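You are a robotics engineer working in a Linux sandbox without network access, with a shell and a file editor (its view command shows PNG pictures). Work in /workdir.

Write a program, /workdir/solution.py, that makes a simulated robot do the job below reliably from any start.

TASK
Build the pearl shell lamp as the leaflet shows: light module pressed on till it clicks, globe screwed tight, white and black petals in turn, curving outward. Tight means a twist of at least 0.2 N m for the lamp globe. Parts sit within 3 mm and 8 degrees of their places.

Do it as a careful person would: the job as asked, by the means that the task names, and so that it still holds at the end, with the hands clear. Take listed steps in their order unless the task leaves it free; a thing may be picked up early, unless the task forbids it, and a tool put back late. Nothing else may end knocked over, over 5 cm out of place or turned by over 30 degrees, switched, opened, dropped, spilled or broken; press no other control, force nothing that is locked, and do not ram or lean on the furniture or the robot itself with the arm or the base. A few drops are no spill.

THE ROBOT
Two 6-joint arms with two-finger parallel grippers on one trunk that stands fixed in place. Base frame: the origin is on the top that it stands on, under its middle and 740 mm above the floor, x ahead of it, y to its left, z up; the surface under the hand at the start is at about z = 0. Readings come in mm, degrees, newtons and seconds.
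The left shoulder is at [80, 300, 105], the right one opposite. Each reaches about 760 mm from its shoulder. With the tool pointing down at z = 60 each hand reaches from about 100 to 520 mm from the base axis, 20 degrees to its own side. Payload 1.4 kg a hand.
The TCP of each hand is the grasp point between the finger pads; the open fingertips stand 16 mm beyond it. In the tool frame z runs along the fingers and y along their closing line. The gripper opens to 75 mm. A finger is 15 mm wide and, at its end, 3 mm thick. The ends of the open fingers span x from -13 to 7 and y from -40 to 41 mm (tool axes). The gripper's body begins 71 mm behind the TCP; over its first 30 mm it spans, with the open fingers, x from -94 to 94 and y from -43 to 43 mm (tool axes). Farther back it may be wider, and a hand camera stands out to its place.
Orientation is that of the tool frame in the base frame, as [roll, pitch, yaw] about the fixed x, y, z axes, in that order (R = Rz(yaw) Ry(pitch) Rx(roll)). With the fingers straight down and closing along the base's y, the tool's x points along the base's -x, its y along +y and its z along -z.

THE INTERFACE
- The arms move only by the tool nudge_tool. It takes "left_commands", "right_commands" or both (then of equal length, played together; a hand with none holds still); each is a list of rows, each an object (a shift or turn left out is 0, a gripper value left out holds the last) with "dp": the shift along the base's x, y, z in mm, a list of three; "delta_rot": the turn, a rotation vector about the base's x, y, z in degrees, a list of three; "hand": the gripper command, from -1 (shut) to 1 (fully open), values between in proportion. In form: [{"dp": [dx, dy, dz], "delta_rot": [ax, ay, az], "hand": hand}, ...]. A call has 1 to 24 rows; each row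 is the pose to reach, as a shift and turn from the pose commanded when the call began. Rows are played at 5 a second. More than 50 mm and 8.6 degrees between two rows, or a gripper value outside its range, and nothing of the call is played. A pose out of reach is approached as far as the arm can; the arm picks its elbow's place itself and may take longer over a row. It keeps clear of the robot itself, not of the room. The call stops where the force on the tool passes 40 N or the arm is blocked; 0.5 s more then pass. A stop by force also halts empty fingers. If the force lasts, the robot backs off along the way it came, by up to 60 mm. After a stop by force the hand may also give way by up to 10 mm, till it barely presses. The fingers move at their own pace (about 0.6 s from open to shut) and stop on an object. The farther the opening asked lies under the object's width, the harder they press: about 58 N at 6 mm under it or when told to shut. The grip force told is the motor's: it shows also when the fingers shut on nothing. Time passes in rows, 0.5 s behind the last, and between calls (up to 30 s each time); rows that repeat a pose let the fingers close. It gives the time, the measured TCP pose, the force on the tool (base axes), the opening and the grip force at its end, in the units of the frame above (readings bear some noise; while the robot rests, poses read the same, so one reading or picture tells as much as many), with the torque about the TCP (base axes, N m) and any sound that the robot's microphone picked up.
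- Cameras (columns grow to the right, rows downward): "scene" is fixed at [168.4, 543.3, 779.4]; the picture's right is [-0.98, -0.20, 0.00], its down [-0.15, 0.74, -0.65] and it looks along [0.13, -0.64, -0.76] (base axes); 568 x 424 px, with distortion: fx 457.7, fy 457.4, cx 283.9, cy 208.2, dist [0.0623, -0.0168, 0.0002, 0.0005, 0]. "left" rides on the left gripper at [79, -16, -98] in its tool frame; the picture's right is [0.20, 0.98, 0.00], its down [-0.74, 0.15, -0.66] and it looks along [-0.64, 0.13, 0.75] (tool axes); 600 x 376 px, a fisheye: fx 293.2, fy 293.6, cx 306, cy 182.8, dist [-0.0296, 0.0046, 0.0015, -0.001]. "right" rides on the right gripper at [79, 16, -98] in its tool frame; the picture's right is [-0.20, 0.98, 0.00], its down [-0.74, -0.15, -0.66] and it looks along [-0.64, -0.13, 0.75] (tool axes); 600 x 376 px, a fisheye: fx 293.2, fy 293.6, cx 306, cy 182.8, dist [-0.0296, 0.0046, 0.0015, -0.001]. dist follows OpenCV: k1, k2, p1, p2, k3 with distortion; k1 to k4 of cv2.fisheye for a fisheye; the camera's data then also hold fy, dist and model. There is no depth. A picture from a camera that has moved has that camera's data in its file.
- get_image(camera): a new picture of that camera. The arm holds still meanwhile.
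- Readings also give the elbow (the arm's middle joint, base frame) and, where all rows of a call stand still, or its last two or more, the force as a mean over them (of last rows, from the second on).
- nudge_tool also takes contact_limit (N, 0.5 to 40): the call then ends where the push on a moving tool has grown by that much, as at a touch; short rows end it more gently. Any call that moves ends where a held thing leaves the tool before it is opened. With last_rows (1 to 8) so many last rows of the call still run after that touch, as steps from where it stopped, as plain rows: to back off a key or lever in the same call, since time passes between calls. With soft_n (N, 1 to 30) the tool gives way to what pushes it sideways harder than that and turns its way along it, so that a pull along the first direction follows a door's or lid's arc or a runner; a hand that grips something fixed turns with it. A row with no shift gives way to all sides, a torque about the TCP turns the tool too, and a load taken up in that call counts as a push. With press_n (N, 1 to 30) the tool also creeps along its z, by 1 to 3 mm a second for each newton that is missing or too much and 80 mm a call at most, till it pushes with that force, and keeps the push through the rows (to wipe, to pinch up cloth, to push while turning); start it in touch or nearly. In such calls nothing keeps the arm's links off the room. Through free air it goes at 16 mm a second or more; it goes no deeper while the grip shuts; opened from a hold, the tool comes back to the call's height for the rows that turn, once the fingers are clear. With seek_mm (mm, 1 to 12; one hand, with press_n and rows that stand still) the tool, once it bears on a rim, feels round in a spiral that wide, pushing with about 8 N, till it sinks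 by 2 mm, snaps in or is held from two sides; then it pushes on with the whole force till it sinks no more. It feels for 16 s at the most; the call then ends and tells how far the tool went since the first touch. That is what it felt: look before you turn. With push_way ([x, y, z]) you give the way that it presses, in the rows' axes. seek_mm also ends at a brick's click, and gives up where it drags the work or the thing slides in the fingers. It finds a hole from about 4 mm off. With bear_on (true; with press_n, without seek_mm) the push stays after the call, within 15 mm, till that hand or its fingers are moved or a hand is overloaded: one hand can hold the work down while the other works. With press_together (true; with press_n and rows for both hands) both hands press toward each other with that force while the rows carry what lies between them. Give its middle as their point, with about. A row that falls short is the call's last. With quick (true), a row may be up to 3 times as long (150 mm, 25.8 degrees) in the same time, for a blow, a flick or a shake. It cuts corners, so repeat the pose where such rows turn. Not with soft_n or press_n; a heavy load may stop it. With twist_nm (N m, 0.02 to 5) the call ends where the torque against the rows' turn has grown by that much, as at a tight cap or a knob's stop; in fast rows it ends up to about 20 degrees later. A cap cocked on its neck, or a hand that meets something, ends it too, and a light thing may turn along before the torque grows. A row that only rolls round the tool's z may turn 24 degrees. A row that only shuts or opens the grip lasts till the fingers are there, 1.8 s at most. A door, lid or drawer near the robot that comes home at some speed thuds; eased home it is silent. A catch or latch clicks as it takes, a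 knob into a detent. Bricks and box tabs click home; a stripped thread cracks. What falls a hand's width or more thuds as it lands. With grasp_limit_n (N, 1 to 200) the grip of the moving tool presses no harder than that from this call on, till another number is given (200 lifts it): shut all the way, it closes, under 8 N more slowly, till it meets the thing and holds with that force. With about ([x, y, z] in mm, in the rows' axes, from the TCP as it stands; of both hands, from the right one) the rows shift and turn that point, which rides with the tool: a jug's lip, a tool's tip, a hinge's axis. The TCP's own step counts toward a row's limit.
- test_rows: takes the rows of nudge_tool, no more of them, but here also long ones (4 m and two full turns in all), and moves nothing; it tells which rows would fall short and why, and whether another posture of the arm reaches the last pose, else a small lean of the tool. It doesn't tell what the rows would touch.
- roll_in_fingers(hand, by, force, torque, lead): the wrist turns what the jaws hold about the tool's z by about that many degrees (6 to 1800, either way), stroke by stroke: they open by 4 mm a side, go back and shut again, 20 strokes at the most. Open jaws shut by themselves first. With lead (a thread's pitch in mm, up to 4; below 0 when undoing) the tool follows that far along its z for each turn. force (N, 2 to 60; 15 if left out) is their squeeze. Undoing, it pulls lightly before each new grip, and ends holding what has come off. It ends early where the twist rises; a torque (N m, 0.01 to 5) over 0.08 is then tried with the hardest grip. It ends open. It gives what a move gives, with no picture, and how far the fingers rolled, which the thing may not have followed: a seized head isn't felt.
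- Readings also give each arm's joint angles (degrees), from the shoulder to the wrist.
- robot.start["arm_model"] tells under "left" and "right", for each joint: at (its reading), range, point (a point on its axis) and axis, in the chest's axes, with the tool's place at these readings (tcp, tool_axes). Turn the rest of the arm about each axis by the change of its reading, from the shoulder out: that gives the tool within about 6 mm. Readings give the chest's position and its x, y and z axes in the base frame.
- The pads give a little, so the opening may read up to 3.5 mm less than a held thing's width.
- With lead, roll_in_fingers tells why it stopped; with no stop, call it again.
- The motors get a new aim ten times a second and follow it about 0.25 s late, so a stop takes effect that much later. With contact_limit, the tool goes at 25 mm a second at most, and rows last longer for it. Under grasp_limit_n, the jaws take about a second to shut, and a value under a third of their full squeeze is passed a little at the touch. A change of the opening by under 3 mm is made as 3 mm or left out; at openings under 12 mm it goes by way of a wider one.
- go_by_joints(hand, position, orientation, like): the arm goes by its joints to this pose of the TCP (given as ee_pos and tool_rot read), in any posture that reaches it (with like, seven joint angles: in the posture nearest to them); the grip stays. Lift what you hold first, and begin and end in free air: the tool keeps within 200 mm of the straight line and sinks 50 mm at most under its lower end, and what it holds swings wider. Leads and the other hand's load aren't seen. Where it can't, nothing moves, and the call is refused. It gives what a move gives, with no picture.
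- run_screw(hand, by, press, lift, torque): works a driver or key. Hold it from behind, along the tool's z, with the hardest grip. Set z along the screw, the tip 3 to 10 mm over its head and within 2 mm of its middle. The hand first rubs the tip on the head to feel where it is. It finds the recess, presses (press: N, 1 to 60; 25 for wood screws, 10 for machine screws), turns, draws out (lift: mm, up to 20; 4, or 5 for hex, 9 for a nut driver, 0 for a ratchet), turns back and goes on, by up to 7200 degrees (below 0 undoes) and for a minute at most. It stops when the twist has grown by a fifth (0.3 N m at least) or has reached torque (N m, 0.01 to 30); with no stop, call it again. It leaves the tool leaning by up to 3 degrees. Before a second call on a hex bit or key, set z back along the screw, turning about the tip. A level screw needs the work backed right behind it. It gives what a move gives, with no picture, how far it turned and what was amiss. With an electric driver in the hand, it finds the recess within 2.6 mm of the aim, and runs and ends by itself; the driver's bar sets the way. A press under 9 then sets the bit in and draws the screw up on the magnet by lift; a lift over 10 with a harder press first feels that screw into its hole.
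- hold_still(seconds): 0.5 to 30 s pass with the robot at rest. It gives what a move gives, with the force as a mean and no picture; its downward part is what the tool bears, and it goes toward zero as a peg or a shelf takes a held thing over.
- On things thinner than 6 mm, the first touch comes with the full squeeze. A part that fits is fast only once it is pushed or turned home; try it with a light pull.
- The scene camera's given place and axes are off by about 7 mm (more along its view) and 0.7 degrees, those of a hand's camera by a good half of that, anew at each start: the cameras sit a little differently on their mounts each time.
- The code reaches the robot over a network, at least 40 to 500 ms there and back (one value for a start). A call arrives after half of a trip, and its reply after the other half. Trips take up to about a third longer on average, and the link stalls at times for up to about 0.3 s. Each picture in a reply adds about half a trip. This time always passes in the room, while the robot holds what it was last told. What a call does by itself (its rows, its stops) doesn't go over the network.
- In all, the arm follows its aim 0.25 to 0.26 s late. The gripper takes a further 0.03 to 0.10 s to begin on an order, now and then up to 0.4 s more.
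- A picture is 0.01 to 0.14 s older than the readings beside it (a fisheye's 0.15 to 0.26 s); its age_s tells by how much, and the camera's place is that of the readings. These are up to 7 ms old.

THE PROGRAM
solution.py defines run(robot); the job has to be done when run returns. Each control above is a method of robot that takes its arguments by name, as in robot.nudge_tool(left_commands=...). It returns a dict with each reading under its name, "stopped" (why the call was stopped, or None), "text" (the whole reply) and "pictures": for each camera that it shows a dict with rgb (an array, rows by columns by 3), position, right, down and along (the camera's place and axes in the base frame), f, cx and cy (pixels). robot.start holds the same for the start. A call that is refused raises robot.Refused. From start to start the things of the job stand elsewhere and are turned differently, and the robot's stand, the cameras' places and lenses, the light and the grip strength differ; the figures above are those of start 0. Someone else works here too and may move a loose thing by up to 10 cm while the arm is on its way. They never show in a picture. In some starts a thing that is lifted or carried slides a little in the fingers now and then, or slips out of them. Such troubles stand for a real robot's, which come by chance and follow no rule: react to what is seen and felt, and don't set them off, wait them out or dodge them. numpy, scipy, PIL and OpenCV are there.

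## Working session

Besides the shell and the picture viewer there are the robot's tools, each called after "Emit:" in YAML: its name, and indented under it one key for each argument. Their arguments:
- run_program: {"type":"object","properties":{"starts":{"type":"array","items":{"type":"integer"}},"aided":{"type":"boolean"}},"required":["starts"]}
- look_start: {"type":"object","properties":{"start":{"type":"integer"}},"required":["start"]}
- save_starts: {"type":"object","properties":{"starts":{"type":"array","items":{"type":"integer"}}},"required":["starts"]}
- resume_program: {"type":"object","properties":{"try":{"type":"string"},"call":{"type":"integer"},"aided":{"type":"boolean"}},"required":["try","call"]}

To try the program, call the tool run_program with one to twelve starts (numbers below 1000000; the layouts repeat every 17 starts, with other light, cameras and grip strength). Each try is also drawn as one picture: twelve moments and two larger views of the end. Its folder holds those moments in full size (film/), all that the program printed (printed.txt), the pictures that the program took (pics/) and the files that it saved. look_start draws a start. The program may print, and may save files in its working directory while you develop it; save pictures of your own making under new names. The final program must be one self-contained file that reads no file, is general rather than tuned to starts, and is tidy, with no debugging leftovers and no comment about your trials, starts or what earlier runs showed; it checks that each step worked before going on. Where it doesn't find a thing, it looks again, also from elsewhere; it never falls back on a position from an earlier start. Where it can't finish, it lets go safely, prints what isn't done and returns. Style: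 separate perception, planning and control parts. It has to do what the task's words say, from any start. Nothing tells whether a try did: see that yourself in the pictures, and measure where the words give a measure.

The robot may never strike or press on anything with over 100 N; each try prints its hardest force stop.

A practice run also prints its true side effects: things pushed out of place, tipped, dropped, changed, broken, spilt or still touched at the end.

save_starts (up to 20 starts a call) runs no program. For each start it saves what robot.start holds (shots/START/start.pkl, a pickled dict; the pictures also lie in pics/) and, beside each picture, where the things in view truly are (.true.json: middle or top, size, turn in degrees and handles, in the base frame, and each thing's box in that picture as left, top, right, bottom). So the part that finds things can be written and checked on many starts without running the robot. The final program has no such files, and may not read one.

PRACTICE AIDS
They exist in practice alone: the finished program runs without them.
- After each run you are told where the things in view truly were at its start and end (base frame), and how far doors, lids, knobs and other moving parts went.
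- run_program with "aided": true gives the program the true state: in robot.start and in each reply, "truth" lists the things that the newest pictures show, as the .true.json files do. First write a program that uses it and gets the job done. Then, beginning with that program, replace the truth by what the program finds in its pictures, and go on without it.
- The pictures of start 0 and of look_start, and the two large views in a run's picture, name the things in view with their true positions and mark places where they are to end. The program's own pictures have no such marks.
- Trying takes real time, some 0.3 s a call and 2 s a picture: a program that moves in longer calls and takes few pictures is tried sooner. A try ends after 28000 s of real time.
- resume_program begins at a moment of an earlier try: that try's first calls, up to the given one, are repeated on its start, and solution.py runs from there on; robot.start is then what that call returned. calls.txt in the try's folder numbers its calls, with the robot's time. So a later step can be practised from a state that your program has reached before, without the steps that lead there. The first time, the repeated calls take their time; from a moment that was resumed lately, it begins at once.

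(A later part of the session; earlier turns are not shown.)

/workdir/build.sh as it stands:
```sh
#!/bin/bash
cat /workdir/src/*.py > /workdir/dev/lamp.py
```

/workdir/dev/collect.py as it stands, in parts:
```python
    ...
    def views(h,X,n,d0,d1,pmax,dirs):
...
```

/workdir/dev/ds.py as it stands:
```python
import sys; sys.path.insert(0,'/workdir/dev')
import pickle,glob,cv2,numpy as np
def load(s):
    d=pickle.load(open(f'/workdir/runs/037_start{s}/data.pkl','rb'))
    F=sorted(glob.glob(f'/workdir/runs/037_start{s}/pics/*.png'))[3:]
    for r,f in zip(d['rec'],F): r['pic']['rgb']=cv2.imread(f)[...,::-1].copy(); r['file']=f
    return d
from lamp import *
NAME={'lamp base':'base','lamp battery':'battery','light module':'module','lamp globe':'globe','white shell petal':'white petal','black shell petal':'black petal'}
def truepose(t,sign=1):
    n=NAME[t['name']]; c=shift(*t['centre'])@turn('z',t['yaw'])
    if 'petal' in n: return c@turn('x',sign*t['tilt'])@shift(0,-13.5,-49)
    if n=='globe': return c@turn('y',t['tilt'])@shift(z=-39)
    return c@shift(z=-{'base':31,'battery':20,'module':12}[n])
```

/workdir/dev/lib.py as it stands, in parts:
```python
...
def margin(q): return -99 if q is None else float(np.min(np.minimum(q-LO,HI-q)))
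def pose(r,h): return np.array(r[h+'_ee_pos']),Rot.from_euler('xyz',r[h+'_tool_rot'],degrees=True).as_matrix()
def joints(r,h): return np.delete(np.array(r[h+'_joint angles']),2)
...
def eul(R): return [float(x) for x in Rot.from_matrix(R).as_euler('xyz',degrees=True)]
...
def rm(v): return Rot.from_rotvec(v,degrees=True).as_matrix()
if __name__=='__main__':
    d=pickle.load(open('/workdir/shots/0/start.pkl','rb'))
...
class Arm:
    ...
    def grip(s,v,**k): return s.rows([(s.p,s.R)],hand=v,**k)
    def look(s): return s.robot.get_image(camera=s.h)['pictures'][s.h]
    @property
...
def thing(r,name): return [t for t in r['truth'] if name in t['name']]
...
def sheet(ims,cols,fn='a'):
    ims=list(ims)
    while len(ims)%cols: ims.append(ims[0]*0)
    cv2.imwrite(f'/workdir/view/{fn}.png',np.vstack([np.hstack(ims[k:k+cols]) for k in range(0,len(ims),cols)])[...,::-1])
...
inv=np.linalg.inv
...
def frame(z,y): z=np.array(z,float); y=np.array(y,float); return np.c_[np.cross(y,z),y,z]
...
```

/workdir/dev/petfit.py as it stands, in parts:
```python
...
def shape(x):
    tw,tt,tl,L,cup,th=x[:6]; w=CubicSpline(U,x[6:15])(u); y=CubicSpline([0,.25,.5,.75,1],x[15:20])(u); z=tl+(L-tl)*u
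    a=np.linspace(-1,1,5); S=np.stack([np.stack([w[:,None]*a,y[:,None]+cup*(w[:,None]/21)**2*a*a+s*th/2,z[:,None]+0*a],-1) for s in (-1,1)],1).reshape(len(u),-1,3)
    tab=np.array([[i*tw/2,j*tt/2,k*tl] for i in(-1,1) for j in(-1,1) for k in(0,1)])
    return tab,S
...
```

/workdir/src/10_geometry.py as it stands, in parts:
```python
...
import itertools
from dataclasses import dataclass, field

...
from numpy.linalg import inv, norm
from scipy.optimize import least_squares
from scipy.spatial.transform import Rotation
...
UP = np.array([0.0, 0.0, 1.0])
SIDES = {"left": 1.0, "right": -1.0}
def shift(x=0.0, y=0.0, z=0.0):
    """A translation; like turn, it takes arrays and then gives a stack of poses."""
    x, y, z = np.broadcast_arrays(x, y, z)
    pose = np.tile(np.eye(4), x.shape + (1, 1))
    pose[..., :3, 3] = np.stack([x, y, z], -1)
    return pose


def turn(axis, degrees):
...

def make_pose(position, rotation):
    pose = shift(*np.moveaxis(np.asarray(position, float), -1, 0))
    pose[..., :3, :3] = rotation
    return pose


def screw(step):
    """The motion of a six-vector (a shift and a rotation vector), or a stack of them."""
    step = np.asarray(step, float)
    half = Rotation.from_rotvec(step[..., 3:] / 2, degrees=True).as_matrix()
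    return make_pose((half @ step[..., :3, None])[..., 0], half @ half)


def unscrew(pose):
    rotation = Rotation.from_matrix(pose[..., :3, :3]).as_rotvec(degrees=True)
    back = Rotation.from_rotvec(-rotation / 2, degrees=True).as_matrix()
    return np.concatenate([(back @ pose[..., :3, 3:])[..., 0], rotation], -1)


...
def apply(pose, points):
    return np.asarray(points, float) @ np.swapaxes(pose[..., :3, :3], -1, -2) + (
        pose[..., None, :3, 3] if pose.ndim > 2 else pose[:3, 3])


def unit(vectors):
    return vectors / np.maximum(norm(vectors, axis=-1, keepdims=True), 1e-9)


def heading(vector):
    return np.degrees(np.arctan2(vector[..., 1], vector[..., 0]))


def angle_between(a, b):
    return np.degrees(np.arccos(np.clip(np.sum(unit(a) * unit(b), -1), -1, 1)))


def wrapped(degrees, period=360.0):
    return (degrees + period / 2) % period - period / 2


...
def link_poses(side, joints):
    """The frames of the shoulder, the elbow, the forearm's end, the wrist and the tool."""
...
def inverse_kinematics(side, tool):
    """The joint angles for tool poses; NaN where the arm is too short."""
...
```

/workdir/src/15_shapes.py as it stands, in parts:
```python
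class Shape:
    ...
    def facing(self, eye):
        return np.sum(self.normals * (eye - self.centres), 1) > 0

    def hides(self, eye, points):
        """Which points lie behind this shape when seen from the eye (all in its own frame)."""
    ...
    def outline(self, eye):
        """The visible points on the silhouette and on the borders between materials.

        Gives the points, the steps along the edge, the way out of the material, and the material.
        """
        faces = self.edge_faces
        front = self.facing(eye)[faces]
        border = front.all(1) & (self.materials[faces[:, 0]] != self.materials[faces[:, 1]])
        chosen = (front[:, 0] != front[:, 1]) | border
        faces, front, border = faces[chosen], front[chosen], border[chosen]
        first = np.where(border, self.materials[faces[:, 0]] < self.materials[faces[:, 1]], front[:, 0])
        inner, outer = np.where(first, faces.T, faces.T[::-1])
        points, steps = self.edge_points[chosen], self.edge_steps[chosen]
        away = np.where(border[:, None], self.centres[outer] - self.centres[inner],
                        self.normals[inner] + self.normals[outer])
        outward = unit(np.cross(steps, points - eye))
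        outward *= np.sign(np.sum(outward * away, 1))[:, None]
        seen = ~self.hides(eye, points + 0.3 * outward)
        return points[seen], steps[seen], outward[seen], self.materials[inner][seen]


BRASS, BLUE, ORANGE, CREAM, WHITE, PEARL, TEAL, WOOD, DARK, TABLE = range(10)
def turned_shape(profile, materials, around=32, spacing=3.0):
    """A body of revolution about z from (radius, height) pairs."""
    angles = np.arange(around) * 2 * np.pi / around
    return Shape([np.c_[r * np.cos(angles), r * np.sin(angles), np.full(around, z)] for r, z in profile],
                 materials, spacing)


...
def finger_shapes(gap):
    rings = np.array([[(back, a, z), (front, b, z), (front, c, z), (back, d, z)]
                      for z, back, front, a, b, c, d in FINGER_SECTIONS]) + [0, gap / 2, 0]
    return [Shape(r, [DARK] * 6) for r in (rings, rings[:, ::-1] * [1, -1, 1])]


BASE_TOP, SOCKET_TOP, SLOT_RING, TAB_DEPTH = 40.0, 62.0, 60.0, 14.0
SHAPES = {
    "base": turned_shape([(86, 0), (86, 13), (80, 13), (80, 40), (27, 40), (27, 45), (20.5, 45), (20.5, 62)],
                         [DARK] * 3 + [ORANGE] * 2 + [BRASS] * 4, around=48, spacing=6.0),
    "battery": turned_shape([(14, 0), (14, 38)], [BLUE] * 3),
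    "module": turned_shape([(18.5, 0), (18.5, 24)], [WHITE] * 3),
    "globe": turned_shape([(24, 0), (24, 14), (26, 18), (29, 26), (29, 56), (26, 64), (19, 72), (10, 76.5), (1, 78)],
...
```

```bash
cd /workdir; python - <<'E'
s=open('src/15_shapes.py').read()
s=s.replace('''"module": turned_shape([(18.5, 0), (18.5, 24)], [WHITE] * 3),''','''"module": turned_shape([(18.5, 0), (18.5, 24)], [TABLE, TABLE, WHITE]),''')
s=s.replace('''        seen = ~self.hides(eye, points + 0.3 * outward)
''','''        seen = ~self.hides(eye, points + 0.3 * outward) & (self.materials[inner] != TABLE)
''')
open('src/15_shapes.py','w').write(s)
E
cat > src/20_vision.py <<'E'


# ======================================================================================
# PERCEPTION: colours, outlines, the arms' true poses and where the things are
# ======================================================================================

SWATCHES = np.array([  # material; log brightness, red/green and blue/green beside the table's; their spreads
    (BRASS, 0.15, 0.120, -0.420, 0.20, 0.030, 0.090), (BRASS, -0.31, 0.195, -0.700, 0.30, 0.032, 0.140),
    (BRASS, -0.73, 0.273, -0.945, 0.20, 0.040, 0.140), (BRASS, -1.35, 0.520, -1.020, 0.24, 0.110, 0.230),
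    (BLUE, -0.23, -0.177, 0.309, 0.30, 0.051, 0.060), (BLUE, -0.51, -0.343, 0.476, 0.32, 0.058, 0.050),
    (BLUE, -0.57, -0.519, 0.589, 0.30, 0.066, 0.040),
    (ORANGE, 0.13, 0.151, -0.048, 0.17, 0.041, 0.048), (ORANGE, -0.10, 0.245, -0.187, 0.17, 0.025, 0.050),
    (ORANGE, -0.28, 0.305, -0.353, 0.20, 0.022, 0.065), (ORANGE, -0.45, 0.356, -0.546, 0.22, 0.024, 0.070),
    (CREAM, 0.34, 0.009, -0.090, 0.14, 0.011, 0.023), (CREAM, 0.08, 0.037, -0.138, 0.22, 0.015, 0.027),
    (WHITE, 0.43, -0.030, 0.040, 0.12, 0.012, 0.024),
    (PEARL, 0.53, -0.074, 0.103, 0.13, 0.020, 0.016), (PEARL, 0.27, -0.062, 0.066, 0.16, 0.028, 0.022),
    (PEARL, 0.00, -0.060, 0.065, 0.16, 0.022, 0.022),
    (TEAL, -0.42, -0.135, 0.116, 0.22, 0.041, 0.053), (TEAL, -0.88, -0.240, 0.110, 0.20, 0.046, 0.040),
    (TEAL, -0.95, -0.150, 0.190, 0.17, 0.044, 0.040), (TEAL, -1.05, -0.357, 0.048, 0.18, 0.079, 0.040),
    (WOOD, 0.19, 0.099, -0.231, 0.15, 0.012, 0.022), (WOOD, 0.07, 0.082, -0.189, 0.30, 0.012, 0.021),
    (WOOD, -0.39, 0.126, -0.281, 0.20, 0.016, 0.036),
    (DARK, -0.85, -0.044, 0.093, 0.25, 0.024, 0.032), (DARK, -1.20, -0.011, 0.052, 0.28, 0.032, 0.040),
    (TABLE, 0.02, 0.000, 0.000, 0.13, 0.010, 0.014), (TABLE, -0.25, 0.005, -0.008, 0.22, 0.016, 0.022)],
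    np.float32)
STRANGE_COLOUR = 1.0  # the likelihood of a colour that belongs to no known material


def beliefs(colours, favoured=None):
    """For each colour, the chance of each material; a favoured one gets the benefit of the doubt."""
    mean, weight = SWATCHES[:, 1:4], SWATCHES[:, 4:] ** -2
    flat = colours.reshape(-1, 3)
    distance = flat ** 2 @ weight.T - 2 * flat @ (mean * weight).T + np.sum(mean ** 2 * weight, 1)
    tail = 1 / (1 + distance / 12) ** 2
    member = (SWATCHES[:, :1] == np.arange(TABLE + 1)) * np.sqrt(weight.prod(1))[:, None].astype(np.float32)
    likelihood = (tail * tail * tail * tail @ member).reshape(colours.shape[:-1] + (-1,))
    if favoured is not None:
        likelihood *= 1 + 4 * (favoured[..., None] == np.arange(TABLE + 1))
    return likelihood / (likelihood.sum(-1, keepdims=True) + STRANGE_COLOUR)


def log_colours(rgb):
    red, green, blue = np.moveaxis(np.log(rgb.astype(np.float32) + 8), -1, 0)
    return np.stack([(red + green + blue) / 3, red - green, blue - green], -1)


def sample(image, pixels):
    pixels = pixels.astype(np.float32)
    return cv2.remap(image, pixels[..., 0], pixels[..., 1], cv2.INTER_LINEAR)


def picture_pose(picture):
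    axes = np.array([picture["right"], picture["down"], picture["along"]]).T
    return make_pose(picture["position"], Rotation.from_matrix(axes).as_matrix())


def read_pose(reply, side):
    rotation = Rotation.from_euler("xyz", reply[side + "_tool_rot"], degrees=True)
    return make_pose(reply[side + "_ee_pos"], rotation.as_matrix())


class Camera:
    """A hand's fisheye camera: its lens, and the table's colour as it shows it."""

    def __init__(self, picture):
        self.focal = np.array([picture["f"], picture["fy"]])
        self.centre = np.array([picture["cx"], picture["cy"]])
        self.bend = np.r_[np.asarray(picture["dist"])[::-1], 1]
        self.table_colour = np.array([4.68, 0.065, -0.09], np.float32)
        rows, columns = picture["rgb"].shape[:2]
        self.grid = self.rays(np.stack(np.meshgrid(np.arange(columns), np.arange(rows)), -1)).astype(np.float32)

    def project(self, points):
        radius = np.maximum(norm(points[..., :2], axis=-1, keepdims=True), 1e-9)
        angle = np.minimum(np.arctan2(radius, points[..., 2:]), 1.5)
        return self.centre + self.focal * points[..., :2] / radius * angle * np.polyval(self.bend, angle ** 2)

    def rays(self, pixels):
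        flat = (pixels - self.centre) / self.focal
        angle = bent = np.maximum(norm(flat, axis=-1, keepdims=True), 1e-9)
        for _ in range(5):
            angle = bent / np.polyval(self.bend, angle ** 2)
        return np.concatenate([flat / bent * np.sin(angle), np.cos(angle)], -1)


class ArmModel:
    """Where a hand and its camera truly are for given joint readings.

    The unknowns are six joint offsets, a shift of the arm, the sag of three joints and the camera's mount.
    """

    EXPECTED = np.r_[np.zeros(9), 0.6, 0.2, 0.0, np.zeros(6)]
    SPREAD = np.r_[0.8, 0.8, 0.8, 2.5, 2.0, 4.0, 4, 4, 4, 0.4, 0.4, 0.6, 3.5, 3.5, 3.5, 0.6, 0.6, 0.6]
    MOUNT = np.array([78.5, -16.3, -97.7])

    def __init__(self, side, start):
        self.side, self.sign = side, SIDES[side]
        self.camera = Camera(start["pictures"][side])
        self.told_mount = inv(read_pose(start, side)) @ picture_pose(start["pictures"][side])
        self.start_joints = inverse_kinematics(self.sign, read_pose(start, side))
        self.values = self.EXPECTED.copy()

    @property
    def mount(self):
        return make_pose(self.MOUNT * [1, self.sign, 1], self.told_mount[:3, :3]) @ screw(self.values[12:])

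    def errors(self, joints):
        """True joint angles minus their readings."""
        lean, forearm, hand = (np.radians(np.sum(joints[..., 1:k], -1)) for k in (2, 3, 4))
        wrist = np.sin(hand)
        elbow = 0.7 * np.sin(forearm - 0.24) + 0.3 * wrist
        shoulder = 0.6 * (np.sin(lean) + elbow)
        sag = np.stack([shoulder, elbow, wrist], -1) * self.values[9:12]
        return self.values[:6] + np.concatenate([0 * sag[..., :1], sag, 0 * sag[..., :2]], -1)

    @property
    def origin(self):
        """The arm's shift; where the arm starts, its readings put the tool about right."""
        read, true = link_poses(self.sign, self.start_joints + [0 * self.values[:6], self.values[:6]])[-1][:, :3, 3]
        return shift(*(self.values[6:9] + read - true))

    def links(self, joints):
        origin = self.origin
        return [origin @ pose for pose in link_poses(self.sign, joints + self.errors(joints))]

    def tool(self, joints):
        return self.links(joints)[-1]

    def joints_for(self, tool):
        joints = inverse_kinematics(self.sign, inv(self.origin) @ tool)
        return joints - self.errors(joints - self.errors(joints))


class View:
    """One picture of a hand's camera."""

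    def __init__(self, arm, picture, gap):
        self.arm, self.camera, self.gap = arm, arm.camera, gap
        self.rgb = cv2.GaussianBlur(np.ascontiguousarray(picture["rgb"]), (0, 0), 0.7)
        self.joints = inverse_kinematics(arm.sign, picture_pose(picture) @ inv(arm.told_mount))
        self.free = (self.camera.grid[..., 2] > 0.56).astype(np.uint8) * 255
        self.free[290:] = 0

    @property
    def pose(self):
        return self.arm.tool(self.joints) @ self.arm.mount

    def mask_fingers(self):
        between = np.linspace(0, 1, 5)[:, None, None]
        cover = np.zeros_like(self.free)
        for finger in finger_shapes(self.gap):
            rings = apply(inv(self.arm.mount), finger.points).reshape(-1, 4, 3)
            for upper, lower in zip(rings, rings[1:]):
                pixels = self.camera.project(upper + between * (lower - upper)).reshape(-1, 2)
                cv2.fillConvexPoly(cover, cv2.convexHull(np.round(pixels).astype(np.int32)), 255)
        self.free[cv2.dilate(cover, np.ones((5, 5), np.uint8)) > 0] = 0

    def colours(self, rgb):
        return log_colours(rgb) - self.camera.table_colour

    def on_plane(self, rays, height):
        """Where rays of this camera meet a level plane; far away for those that don't."""
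        pose = self.pose
        rays = rays @ pose[:3, :3].T
        return pose[:3, 3] + rays * (height - pose[2, 3]) / np.minimum(rays[..., 2:], -1e-3)

    def shows(self, points):
        """Which of these points, given in the camera's frame, are in the picture and clear of the hand."""
        return sample(self.free, self.camera.project(points)[None])[0] == 255

    @cached_property
    def slots(self):
        """The rays to dark marks on an orange ground."""
        red = self.rgb[..., 0].astype(np.float32)
        ground = cv2.morphologyEx(red, cv2.MORPH_CLOSE, np.ones((19, 19), np.uint8))
        count, labels, boxes, _ = cv2.connectedComponentsWithStats((red < 0.6 * ground).astype(np.uint8))
        marks = []
        for label, (left, top, width, height, area) in enumerate(boxes):
            window = np.s_[top - 4:top + height + 4, left - 4:left + width + 4]
            if not 8 <= area <= 900 or min(left, top) < 4 or self.free[window].min() == 0:
                continue
            near, gap, far = (cv2.dilate((labels[window] == label).astype(np.uint8), np.ones((k, k), np.uint8)) > 0
                              for k in (3, 5, 7))
            around = self.colours(self.rgb[window][far & ~gap])
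            if np.mean(beliefs(around)[:, ORANGE] > 0.3) < 0.75:
                continue
            light, dark = np.median(red[window][far & ~gap]), np.percentile(red[window][labels[window] == label], 40)
            weight = np.clip(((light - red[window]) / max(light - dark, 1) - 0.2) / 0.6, 0, 1) * near
            rows, columns = np.indices(weight.shape)
            marks.append(np.array([np.sum(weight * columns), np.sum(weight * rows)]) / weight.sum()
                         + [left - 4, top - 4])
        return self.camera.rays(np.reshape(marks, (-1, 2)))


def learn_table_colour(views):
    """Sets the colour that a camera's pictures are compared with."""
    colours = []
    for view in views:
        x, y, _ = np.moveaxis(view.on_plane(view.camera.grid[::4, ::4], 0), -1, 0)
        table = (view.free[::4, ::4] > 0) & (x > 80) & (x < 470) & (abs(y) < 500)
        colours.append(log_colours(view.rgb[::4, ::4][table]))
    colours, camera = np.concatenate(colours), views[0].camera
    for width in (0.2, 0.07):
        alike = norm((colours - camera.table_colour) * [0.2, 1, 1], axis=1) < width
        if alike.any():
            camera.table_colour = np.median(colours[alike], 0)


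# ---- fitting a shape's outline in one picture ----

def covariance(spreads, frame):
    """The covariance of a thing's pose, from spreads along and about the axes of a frame within the thing."""
    rotation = frame[:3, :3]
    lever = np.cross(frame[:3, 3], rotation.T).T * np.pi / 180
    carry = np.block([[rotation, lever], [np.zeros((3, 3)), rotation]]) * spreads
    return carry @ carry.T


def find_edges(view, pixels, normals, materials, reach):
    """How far along each normal its material ends, and how clear that is (0 to 1)."""
    offsets = np.arange(-np.ceil(reach) - 3.5, np.ceil(reach) + 3.6, 0.5)
    track = pixels[:, None] + offsets[:, None] * normals[:, None]
    colours = view.colours(sample(view.rgb, track))
    belief = np.take_along_axis(beliefs(colours, materials[:, None]), materials[:, None, None], 2)[..., 0]
    total = np.cumsum(np.pad(belief, ((0, 0), (1, 0))), 1)
    mean = (total[:, 5:] - total[:, :-5]) / 5
    drop = np.maximum(mean[:, :-8] - mean[:, 8:], 0)
    change = (colours[:, 8:-4] - colours[:, 4:-8]) * [1, 2, 2]
    contrast = norm(change * np.exp(colours[:, 6:-6, :1]), axis=2)
    free = cv2.erode(sample(view.free, track), np.ones((1, 7), np.uint8))[:, 6:-6] == 255
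    offsets = offsets[6:-6]
    best = 1 + np.argmax((drop * np.sqrt(contrast) * free * np.exp(-0.5 * (offsets / reach) ** 2))[:, 1:-1], 1)
    rows = np.arange(len(best))
    before, peak, after = (np.sqrt(drop[rows, best + k]) * contrast[rows, best + k] for k in (-1, 0, 1))
    fine = np.clip(0.25 * (before - after) / np.minimum(before - 2 * peak + after, -1e-6), -0.4, 0.4)
    return offsets[best] + fine, np.clip(2.5 * drop[rows, best] - 0.4, 0, 1) * free[rows, best]


@dataclass(eq=False)
class Sighting:
    """What one picture tells of a thing's pose in the camera's frame."""

    arm: ArmModel
    joints: np.ndarray
    pose: np.ndarray
    weights: np.ndarray = field(default_factory=lambda: np.zeros((6, 6)))
    offset: np.ndarray = field(default_factory=lambda: np.zeros(6))
    seen: float = 0.0  # the share of the outline that is in view
    match: float = 0.0  # the share of that which was found
    slots: int = 0

    @property
    def good(self):
        return self.seen > 0.3 and self.match > 0.5 or self.slots >= 3


def outline_terms(view, shape, pose, reach, others):
    """Points of the outline, the ways out of it, how far out the edges were found, and how clearly."""
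    points, steps, outward, materials = shape.outline(inv(pose)[:3, 3])
    if len(points) < 8:
        return None
    visible = view.shows(apply(pose, points))
    for other, other_pose in others:
        visible &= ~other.hides(inv(other_pose)[:3, 3], apply(inv(other_pose) @ pose, points))
    if visible.sum() < 8:
        return None
    points, steps, outward, materials = points[visible], steps[visible], outward[visible], materials[visible]
    placed = apply(pose, points)
    pixels = view.camera.project(placed)
    normals = unit(view.camera.project(apply(pose, points + 0.1 * outward)) - pixels)
    offsets, clarity = find_edges(view, pixels, normals, materials, reach)
    found = view.camera.rays(pixels + offsets[:, None] * normals) @ pose[:3, :3]
    misses = view.camera.focal[0] * np.sum(outward * (found - unit(placed) @ pose[:3, :3]), 1)
    lengths = norm(view.camera.project(apply(pose, points + steps)) - pixels, axis=1)
    return points, outward, misses, clarity, np.minimum(lengths / 5, 1), visible.mean()


def slot_terms(view, pose, reach):
    """The same for the middles of the base's slots, with two ways for each."""
    points = apply(turn("z", np.arange(6) * 60.0), [[SLOT_RING, 0, BASE_TOP]])[:, 0]
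    rays, found = unit(points - inv(pose)[:3, 3]), view.slots @ pose[:3, :3]
    terms = []
    for point, ray in zip(points, rays):
        misses = view.camera.focal[0] * (found - ray)
        if len(found) and norm(misses, axis=1).min() < reach:
            across = unit(np.cross(ray, UP))
            terms += [np.r_[point, way, way @ misses[norm(misses, axis=1).argmin()]]
                      for way in (across, np.cross(ray, across))]
    terms = np.reshape(terms, (-1, 7))
    return terms[:, :3], terms[:, 3:6], terms[:, 6]


def sight(view, shape, expected, doubt, others=(), wobble=(0.4, 0.12)):
    """Fits a shape near its expected pose in the camera's frame; doubt is that pose's covariance."""
    sighting = Sighting(view.arm, view.joints, expected)
    focal, eye = view.camera.focal[0], inv(expected)
    moves = np.c_[np.tile(np.eye(3), (2, 1)), np.cross(shape.points[[0, -1], None], np.eye(3)).reshape(6, 3) / 57.3]
    spread = np.sqrt(np.max(np.sum(moves @ doubt * moves, 1)))
    reach = np.clip(1.5 * spread * focal / norm(shape.middle - eye[:3, 3]), 3, 16)
    prior = inv(doubt)
    for reach in [r for r in reach * 0.65 ** np.arange(5) if r > 2.8] + [2.5, 2.5]:
        pose = sighting.pose
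        terms = outline_terms(view, shape, pose, reach, others)
        if terms is None:
            return Sighting(view.arm, view.joints, expected)
        points, ways, misses, clarity, share, sighting.seen = terms
        sighting.match = np.average((clarity > 0.3) & (abs(misses) < 1.5), weights=share + 1e-6)
        weights, swell = clarity * share / 0.7 ** 2, np.ones(len(points))
        if shape is SHAPES["base"]:
            more = slot_terms(view, pose, reach + 1.5)
            points, ways, misses = (np.concatenate(pair) for pair in zip((points, ways, misses), more))
            weights, swell = np.r_[weights / 6, np.full(len(more[0]), 25.0)], np.r_[swell, 0 * more[2]]
            sighting.slots = len(more[0]) // 2
        scale = focal / norm(apply(pose, points), axis=1)[:, None]
        slopes = np.c_[ways * scale, np.cross(points, ways) * scale * np.pi / 180, swell]
        pull = np.r_[prior @ unscrew(inv(pose) @ expected), 0]
        stiffness = block_diag(prior, 1 / 0.35 ** 2)
        step = np.zeros(7)
        for width in (reach, reach / 2, reach / 3):
            weighted = slopes.T * weights / (1 + ((misses - slopes @ step) / width) ** 2) ** 2
            step = np.linalg.solve(weighted @ slopes + stiffness, weighted @ misses + pull)
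        sighting.pose = pose @ screw(step[:6])
    information, slope = weighted @ slopes, weighted @ (misses - slopes[:, :6] @ step[:6])
    share = information[:6, 6] / (information[6, 6] + stiffness[6, 6])
    information, slope = information[:6, :6] - np.outer(share, information[6, :6]), slope[:6] - share * slope[6]
    blur = inv(np.eye(6) + information @ covariance(np.repeat(wobble, 3), eye))
    values, axes = np.linalg.eigh((blur @ information + (blur @ information).T) / 2)
    roots = np.sqrt(np.maximum(values, 1e-6))
    sighting.weights, sighting.offset = (axes * roots).T, axes.T @ blur @ slope / roots * (values > 1e-6)
    return sighting
E
sed -i 's/^from dataclasses import dataclass, field/from dataclasses import dataclass, field\nfrom functools import cached_property/; s/^from scipy.optimize import least_squares/from scipy.linalg import block_diag\nfrom scipy.optimize import least_squares/' src/10_geometry.py
./build.sh; cd dev; cat >> ds.py <<'E'
import lib
def start_of(s,d):
    import json
    st={'pictures':{}}
    for h in SIDES:
        p=json.load(open(f'/workdir/runs/037_start{s}/pics/000_{h}.json')); p['rgb']=cv2.imread(f'/workdir/runs/037_start{s}/pics/000_{h}.png')[...,::-1].copy()
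        ref=[r for r in d['rec'] if r['h']==h][0]['pic']; p={**ref,**{k:p[k] for k in ('position','right','down','along','rgb')}}
        T=picture_pose(p)@inv(d['mount'][h]); st[h+'_ee_pos']=T[:3,3]; st[h+'_tool_rot']=lib.eul(T[:3,:3]); st['pictures'][h]=p
    return st
PAL=np.array([(255,200,0),(0,0,255),(255,100,0),(255,255,170),(255,255,255),(170,220,255),(0,140,120),(190,140,70),(30,30,30),(110,110,110)])
E
cat > t3.py <<'E'
from ds import *
import time
ims=[]
for s in (102,107,110):
    d=load(s); st=start_of(s,d); A={h:ArmModel(h,st) for h in SIDES}; V=[View(A[r['h']],r['pic'],r['gap']) for r in d['rec']]
    for v in V: v.mask_fingers()
    for h in A: learn_table_colour([v for v in V[:20] if v.arm is A[h]])
    for k in (7,8,13,16):
        v=V[k]; t=time.time(); b=beliefs(v.colours(v.rgb)); t=time.time()-t
        im=(b@PAL+(1-b.sum(-1,keepdims=True))*[255,0,255]).astype(np.uint8); im[v.free==0]//=3
        for u in v.camera.project(v.slots): cv2.circle(im,tuple(np.round(u).astype(int)),6,(0,255,0))
        ims+=[im[:260][::-1,::-1]]
print(t); lib.sheet(ims,3)
E
rm -f ../view/a.png; python t3.py
```

```text
0.034195661544799805
```

View /workdir/view/a.png

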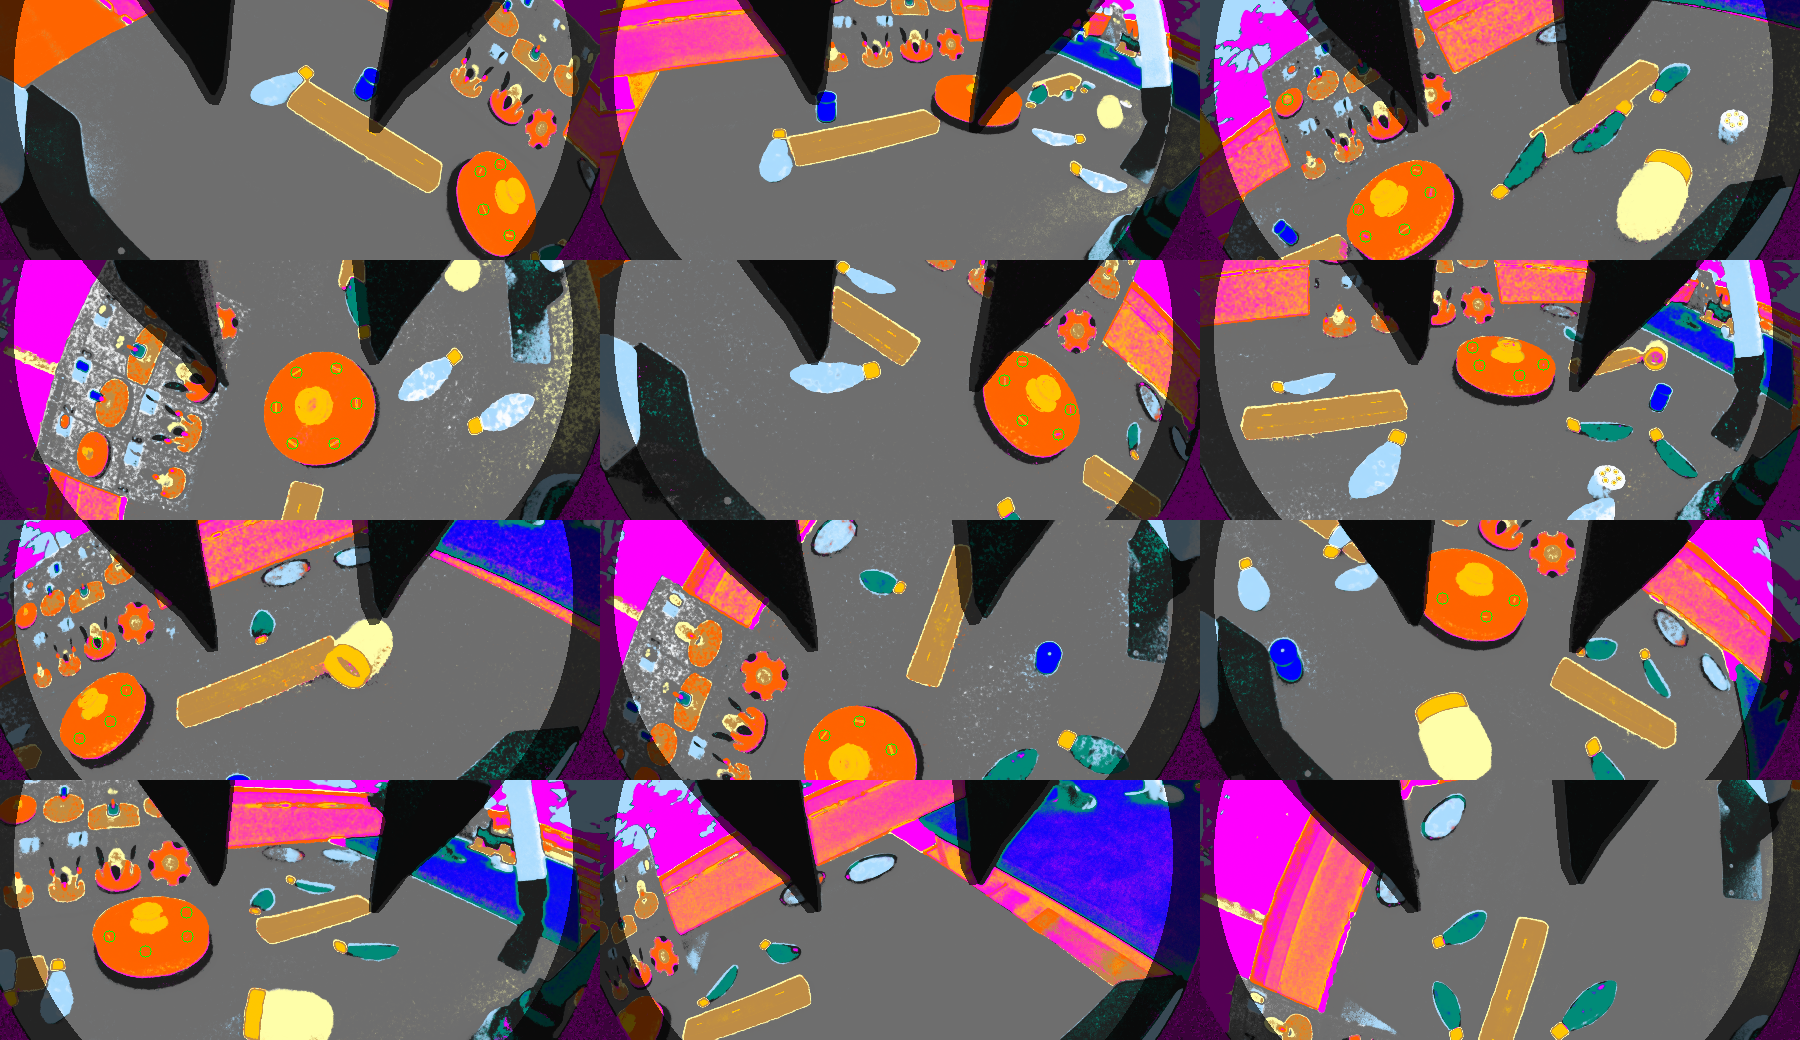

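```bash
cd /workdir; cat > src/25_world.py <<'E'


# ---- the things on the table ----

WANTED = {"base": 1, "rack": 2, "globe": 1, "battery": 1, "module": 1, "white petal": 3, "black petal": 3}
BLOBS = {  # material, the height at which it shows, and the least and the most area there
    "rack": (WOOD, 15, 2500, 25000), "globe": (CREAM, 29, 1300, 12000), "battery": (BLUE, 22, 350, 5000),
    "module": (WHITE, 24, 300, 2500), "white petal": (PEARL, 10, 600, 9000), "black petal": (TEAL, 10, 500, 9000)}
PETAL_RESTS = [  # hollow side up, hollow side down, and leaning on something with the tip or the tab
    shift(z=9) @ turn("x", 108), shift(z=4) @ turn("x", 73) @ turn("z", 180),
    shift(z=10) @ turn("x", 90), shift(z=20) @ turn("x", 118), shift(z=4) @ turn("x", 60) @ turn("z", 180)]


def is_petal(kind):
    return kind.endswith("petal")


def in_work_area(points):
    x, y = points[..., 0], points[..., 1]
    return (x > 0) & (x < 640) & (abs(y) < 700)


@dataclass(eq=False)
class Thing:
    kind: str
    pose: np.ndarray
    sightings: list = field(default_factory=list)

    def __post_init__(self):
        self.shape, self.rest = SHAPES[self.kind], self.pose

    @property
    def middle(self):
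        return apply(self.pose, self.shape.middle)

    @property
    def evidence(self):
        """How strongly the pictures speak for this thing; one in which it is missing speaks against it."""
        return sum(s.seen * (s.match - 0.5) * 2 for s in self.sightings)

    def doubt(self, sideways, heading_spread, height=0.0, tilt=0.0):
        """The covariance of the pose of this thing, given in level axes about its middle."""
        turns = heading_spread if self.kind not in ("battery", "module") else 0.1
        spreads = [sideways, sideways, max(height, 0.1), max(tilt, 0.1), max(tilt, 0.1), turns]
        return covariance(spreads, inv(self.pose) @ shift(*self.middle))

    @property
    def freedom(self):
        """How far the thing may be from the resting pose that it was first given."""
        return self.doubt(100, 60, 6, 15) if is_petal(self.kind) else self.doubt(100, 60, 0.2, 0.1)

    def settle(self):
        """Moves the pose to where the sightings agree best."""
        sightings = [s for s in self.sightings if s.good]
        places = [s.arm.tool(s.joints) @ s.arm.mount @ s.pose for s in sightings]
        prior = inv(self.freedom)
        for width in (1e3, 8, 4, 4) if sightings else ():
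            information, slope = prior.copy(), prior @ unscrew(inv(self.pose) @ self.rest)
            for sighting, error in zip(sightings, unscrew(inv(places) @ self.pose)):
                miss = sighting.offset - sighting.weights @ error
                weighted = sighting.weights.T / (1 + miss @ miss / width ** 2)
                information, slope = information + weighted @ sighting.weights, slope + weighted @ miss
            self.pose = self.pose @ screw(np.linalg.solve(information, slope))


class Fingers:
    """The ends of both fingers, as one shape in the tool's frame."""

    def __init__(self, gap):
        self.shapes = finger_shapes(gap)
        self.points, self.middle = self.shapes[0].points[4:], np.zeros(3)

    def outline(self, eye):
        points, *rest = map(np.concatenate, zip(*(shape.outline(eye) for shape in self.shapes)))
        return [values[points[:, 2] > -36] for values in (points, *rest)]


def hexagon_pose(view):
    """The base's pose from its ring of slots in one picture, or None."""
    marks = view.on_plane(view.slots, BASE_TOP)
    marks = marks[in_work_area(marks)]
    ring = apply(turn("z", np.arange(6) * 60.0), [[SLOT_RING, 0, BASE_TOP]])[:, 0]
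    best, fewest = None, 2
    for one, other in itertools.permutations(marks, 2):
        if abs(norm(other - one) - SLOT_RING) < 12:
            pose = shift(*(one + other) / 2) @ turn("z", heading(other - one) - 120) @ shift(*-(ring[0] + ring[1]) / 2)
            misses = norm(apply(pose, ring)[:, None] - marks, axis=2).min(1)
            count = np.sum(np.maximum(1 - (misses / 20) ** 2, 0))
            if count > fewest + 0.3:
                best, fewest = pose, count - 0.3
    return best


def blob_guesses(view, kind, chances):
    """For each patch of a thing's colour in a picture, the poses in which the thing might lie there."""
    material, height, least, most = BLOBS[kind]
    chance = chances[..., material] + {PEARL: chances[..., WHITE], WHITE: chances[..., BRASS]}.get(material, 0)
    mask = ((cv2.blur(chance, (3, 3)) > 0.5) & (view.free > 0)).astype(np.uint8)
    count, labels, boxes, _ = cv2.connectedComponentsWithStats(cv2.morphologyEx(mask, cv2.MORPH_OPEN, np.ones((3, 3))))
    eye = view.pose[:3, 3]
    for label in np.flatnonzero((boxes[:, 4] > 60) & (boxes[:, 4] < 40000) & (np.arange(count) > 0)):
        points = view.on_plane(view.camera.grid[labels == label], height)
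        areas = norm(points - eye, axis=1) ** 3 / (eye[2] - height) / view.camera.focal.prod()
        centre = np.average(points, 0, areas)
        if not (least < areas.sum() < most and in_work_area(centre)) or norm(centre - eye) > 3 * eye[2]:
            continue
        if material == WHITE and chances[labels == label][:, WHITE].mean() < 0.3:
            continue
        along = np.linalg.eigh(np.cov(points[:, :2].T, aweights=areas))[1][:, 1]
        frame = shift(*centre[:2]) @ turn("z", heading(along))
        low, high = np.percentile(apply(inv(frame), points)[:, 0], [0.5, 99.5])
        if kind == "rack":
            poses = [frame @ shift(x) for x in (low + 100, high - 100)]
        elif kind == "globe":
            poses = [frame @ turn("z", a) @ shift(-44, 0, 29) @ turn("y", 90) for a in range(0, 360, 30)]
        elif is_petal(kind):
            poses = [frame @ turn("z", a) @ shift(0, 56) @ rest for a in (90, -90) for rest in PETAL_RESTS]
        else:
            poses = [frame]
        yield areas.sum() / norm(centre - eye), centre, poses


class World:
    """The arms' calibration and the things that have been found."""

    def __init__(self, start):
        self.arms = {side: ArmModel(side, start) for side in SIDES}
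        self.things = []
        self.mounts = []

    def all(self, kind):
        return [thing for thing in self.things if thing.kind == kind]

    @property
    def base(self):
        return self.all("base")[0]

    def missing(self):
        return [kind for kind, count in WANTED.items() if len(self.all(kind)) < count]

    def sight(self, view, thing, doubt, **options):
        """Fits a thing in a picture, minding what stands before it."""
        camera = inv(view.pose)
        middle = apply(camera, thing.middle)
        others = []
        for other in self.things:
            place = apply(camera, other.middle)
            apart = np.radians(angle_between(place, middle))
            if other is not thing and apart < other.shape.radius / norm(place) + thing.shape.radius / norm(middle):
                others.append((other.shape, camera @ other.pose))
        return sight(view, thing.shape, camera @ thing.pose, doubt, others, **options)

    def locate(self, thing, views, slack, wobble=(0.4, 0.12), most=99):
        """Fits a thing in the nearest pictures that show it, and sets its pose from them."""
        ranked = []
        for view in views:
            pose = view.pose
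            shown = view.shows(apply(inv(pose) @ thing.pose, thing.shape.points[::3])).mean()
            if shown > 0.3 and norm(thing.middle - pose[:3, 3]) < min(700, 3.5 * pose[2, 3]):
                ranked.append((norm(thing.middle - pose[:3, 3]) / shown, len(ranked), view))
        tilt = 1.5 * slack if is_petal(thing.kind) else 0.2 * slack
        doubt = thing.doubt(slack, 1.5 * slack if thing.kind != "rack" else 0.6 * slack, 0.5 * slack, tilt)
        thing.sightings = [self.sight(view, thing, doubt, wobble=wobble) for *_, view in sorted(ranked)[:most]]
        thing.settle()

    def find_mount(self, views):
        """Finds where a camera sits from the outline of the fingers before it."""
        arm = views[0].arm
        for spreads in ([4, 0.5], [1.5, 0.4]):
            doubt = covariance(np.repeat(spreads, 3), arm.mount)
            found = [sight(view, Fingers(view.gap), inv(arm.mount), doubt, wobble=(0.3, 0.05)) for view in views]
            self.mounts = [s for s in self.mounts if s.arm is not arm] + [s for s in found if s.good]
            self.calibrate()

    def calibrate(self):
        """Adjusts both arms' models and the things' poses together, so that all sightings agree."""
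        things = [thing for thing in self.things if any(s.good for s in thing.sightings)]
        arms, size = list(self.arms.values()), len(ArmModel.SPREAD)
        pairs = [(k, s) for k, thing in enumerate(things) for s in thing.sightings if s.good]
        owners, sightings = zip(*pairs + [(-1, s) for s in self.mounts]) if pairs or self.mounts else ((), ())
        if not sightings:
            return
        owners, joints = np.array(owners), np.array([s.joints for s in sightings])
        undo, weights = inv([s.pose for s in sightings]), np.array([s.weights for s in sightings])
        offsets, first = np.array([s.offset for s in sightings]), np.array([s.arm is arms[0] for s in sightings])
        starts = np.array([thing.pose for thing in things] + [np.eye(4)])
        rests = inv([thing.rest for thing in things] + [np.eye(4)])
        holds = np.array([np.linalg.cholesky(inv(thing.freedom)).T for thing in things] + [np.eye(6)])

        def misfit(values):
            poses = starts @ screw(values[2 * size:].reshape(-1, 6))
            relative = np.zeros((len(sightings), 4, 4))
            for arm, own, chosen in zip(arms, values[:2 * size].reshape(2, size), (first, ~first)):
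                arm.values = own
                in_tool = inv(arm.tool(joints[chosen])) @ poses[owners[chosen]]
                in_tool[owners[chosen] < 0] = np.eye(4)
                relative[chosen] = inv(arm.mount) @ in_tool
            misses = (weights @ unscrew(undo @ relative)[..., None])[..., 0] - offsets
            misses /= (1 + np.sum(misses ** 2, 1, keepdims=True) / 16) ** 0.35
            priors = [(arm.values - arm.EXPECTED) / arm.SPREAD for arm in arms]
            return np.concatenate([misses.ravel(), (holds @ unscrew(rests @ poses)[..., None]).ravel(), *priors])

        values = np.concatenate([arm.values for arm in arms] + [np.zeros(6 * len(starts))])
        values = least_squares(misfit, values, x_scale="jac", ftol=1e-3, max_nfev=15).x
        misfit(values)
        for thing, step in zip(things, values[2 * size:].reshape(-1, 6)):
            thing.pose = thing.pose @ screw(step)

    def find_base(self, views):
        """Finds the base by its slots, even while the arms are not yet calibrated."""
        found = []
        for view in views:
            pose = hexagon_pose(view)
            if pose is not None:
                guess = Thing("base", pose)
                fit = sight(view, guess.shape, inv(view.pose) @ pose, guess.doubt(8, 4, 15, 4))
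                if fit.slots >= 3 and fit.match > 0.5:
                    found.append((fit, view.pose @ fit.pose))
        if found:
            best = max(found, key=lambda pair: pair[0].slots + pair[0].match)[1]
            base = Thing("base", shift(*best[:2, 3]) @ turn("z", heading(best[:, 0])))
            self.things.append(base)
            for _, pose in found:
                view = next(view for view in views if view.joints is _.joints)
                pose = pose @ turn("z", 60 * round(wrapped(heading(best[:, 0]) - heading(pose[:, 0])) / 60))
                base.sightings.append(sight(view, base.shape, inv(view.pose) @ pose, base.doubt(2, 1, 2, 1)))

    def find(self, kinds, views, wobble=(0.4, 0.12)):
        """Looks for the missing things of these kinds; a find has to fit in the pictures that show its place."""
        patches = {kind: [] for kind in kinds}
        for view in views:
            chances = beliefs(view.colours(view.rgb))
            for kind in kinds:
                patches[kind] += [(*guess, view) for guess in blob_guesses(view, kind, chances)]
        for kind in kinds:
            found = []
            for _, centre, poses, view in sorted(patches[kind], key=lambda patch: -patch[0]):
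                sure = self.all(kind) + [thing for thing in found if thing.evidence > 1.5]
                if not any(self.covers(thing, centre) for thing in sure):
                    found += self.best_guess(kind, poses, view, views, wobble)
            for thing in sorted(found, key=lambda thing: -thing.evidence):
                if kind in self.missing() and not any(self.same(thing, other) for other in self.things):
                    self.things.append(thing)

    @staticmethod
    def covers(thing, point):
        along = apply(inv(thing.pose), point)
        return abs(along[0]) < 100 and abs(along[1]) < 25 if thing.kind == "rack" else (
            norm((point - thing.middle)[:2]) < 22)

    @staticmethod
    def same(thing, other):
        return norm(thing.middle - other.middle) < 18 or thing.kind == other.kind == "rack" and (
            World.covers(thing, other.middle))

    def best_guess(self, kind, poses, view, views, wobble):
        guesses = [Thing(kind, pose) for pose in poses]
        guesses.sort(key=lambda guess: -likeness(view, guess))
        for guess in guesses[:4]:
            self.locate(guess, [view], 6, wobble)
        guesses = [guess for guess in guesses[:4] if guess.evidence > 0]
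        for guess in guesses:
            for slack in (6, 3):
                self.locate(guess, views, slack, wobble, most=4)
        return sorted((guess for guess in guesses if guess.evidence > 0.4), key=lambda guess: -guess.evidence)[:1]


def likeness(view, thing):
    """How well the colours in a picture suit a thing in its present pose, each material counting alike."""
    pose, shape = inv(view.pose) @ thing.pose, thing.shape
    faces = shape.facing(inv(pose)[:3, 3]) & (shape.materials != TABLE)
    materials = shape.materials[faces]
    colours = view.colours(sample(view.rgb, view.camera.project(apply(pose, shape.centres[faces]))[None])[0])
    chances = beliefs(colours, materials)[np.arange(len(materials)), materials]
    return sum(chances[materials == material].mean() for material in set(materials))
E
./build.sh; cd dev; cat > t4.py <<'E'
from ds import *
import time
np.set_printoptions(precision=1,suppress=True,linewidth=220)
def build(s,nb=0,verbose=False):
    d=load(s); W=World(start_of(s,d)); A=W.arms; V=[View(A[r['h']],r['pic'],r['gap']) for r in d['rec']]; S=V[:20]+[v for v,r in zip(V,d['rec']) if r['tag']=='base']*nb; T=[time.time()]
    for h in A: learn_table_colour([v for v in S if v.arm is A[h]]); W.find_mount([v for v in S if v.arm is A[h]][:10:3])
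    for v in V: v.mask_fingers()
    T.append(time.time()); W.find_base(S); n0=[sum(x.arm is a for x in W.base.sightings) for a in A.values()]; W.calibrate(); W.locate(W.base,S,5); W.calibrate(); T.append(time.time())
    W.find(W.missing(),S,(1.5,.5)); T.append(time.time())
    for slack in (5,3):
        for t in W.things: W.locate(t,S,slack)
        W.calibrate()
    T.append(time.time())
    if W.missing(): print('  second pass',W.missing()); W.find(W.missing(),S)
    print(s,'mount',[round(m.match,2) for m in W.mounts],'base views',n0,'t',np.diff(T),'missing',W.missing())
    return d,W,V,S
def compare(d,W):
    TT=[]
    for r in d['rec'][:20]:
        TT+=[t for t in r['truth'] if t['name'] in NAME and not any(u['name']==t['name'] and u['centre']==t['centre'] for u in TT)]
    cen=lambda t:apply(t.pose,[0,13.5,49] if is_petal(t.kind) else [0,0,{'base':31,'battery':20,'module':12,'globe':39}[t.kind]])
    P=[(t,min([u for u in TT if NAME[u['name']]==t.kind],key=lambda u:norm(cen(t)-u['centre']))) for t in W.things if t.kind!='rack']
    a=np.array([cen(t) for t,u in P]); b=np.array([u['centre'] for t,u in P]); x=least_squares(lambda x:(apply(shift(*x[:2])@turn('z',x[2]),a)-b).ravel(),np.zeros(3),loss='cauchy').x; G=shift(*x[:2])@turn('z',x[2]); o=''
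    for (t,u),e in zip(P,apply(G,a)-b):
        o+=f" {t.kind[:2]}:{norm(e):.1f}"+(f"/{angle_between(t.pose[:3,2],UP)-u['tilt']:.0f}" if is_petal(t.kind) else '')+f"({t.evidence:.1f}/{len(t.sightings)})"
    print('   gauge',x,o,' racks',[(round(t.evidence,1),len(t.sightings)) for t in W.all('rack')])
def draw(v,things,k=2):
    im=cv2.resize(v.rgb,None,fx=k,fy=k,interpolation=cv2.INTER_CUBIC)
    for t in things:
        T=inv(v.pose)@t.pose
        if apply(T,t.shape.middle)[2]<20: continue
        for u in v.camera.project(apply(T,t.shape.outline(inv(T)[:3,3])[0])): cv2.circle(im,tuple(np.round((u+.5)*k-.5).astype(int)),0 if k<2 else 1,(255,0,0),-1)
    return im[:260*k][::-1,::-1]
if __name__=='__main__':
    for s in map(int,sys.argv[1:]):
        d,W,V,S=build(s); compare(d,W)
        for a in W.arms.values(): print('   ',a.values)
    lib.sheet([draw(V[k],W.things,1) for k in range(3,20) if k not in (10,11)],3)
E
rm -f ../view/a.png; python t4.py 102
```

```text
102 mount [np.float64(0.96), np.float64(0.99), np.float64(1.0), np.float64(0.96), np.float64(0.98), np.float64(0.97), np.float64(0.99), np.float64(0.97)] base views [2, 6] t [1.  1.1 9.3 3. ] missing []
   gauge [ 1.7  5.1 -0.5]  ba:0.4(4.5/9) gl:1.8(3.2/6) ba:2.7(10.0/11) mo:1.3(4.7/5) wh:1.5/2(5.5/6) wh:3.5/-1(4.8/8) wh:2.4/1(2.7/3) bl:3.6/4(4.7/7) bl:5.9/1(4.8/6) bl:3.4/1(3.5/6)  racks [(np.float64(7.2), 12), (np.float64(3.6), 8)]
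    [ 0.6  0.2  0.4  2.3  2.2  4.2 -1.6  1.2  3.5  0.7  0.3  0.5 -0.6 -3.8  0.8 -0.4  0.2  0. ]
    [-0.1 -0.3  0.3  0.8 -2.4  1.   0.6 -1.3  4.5  1.6  0.4 -0.1  3.2 -0.9 -6.9 -0.5  0.9 -0.4]
```

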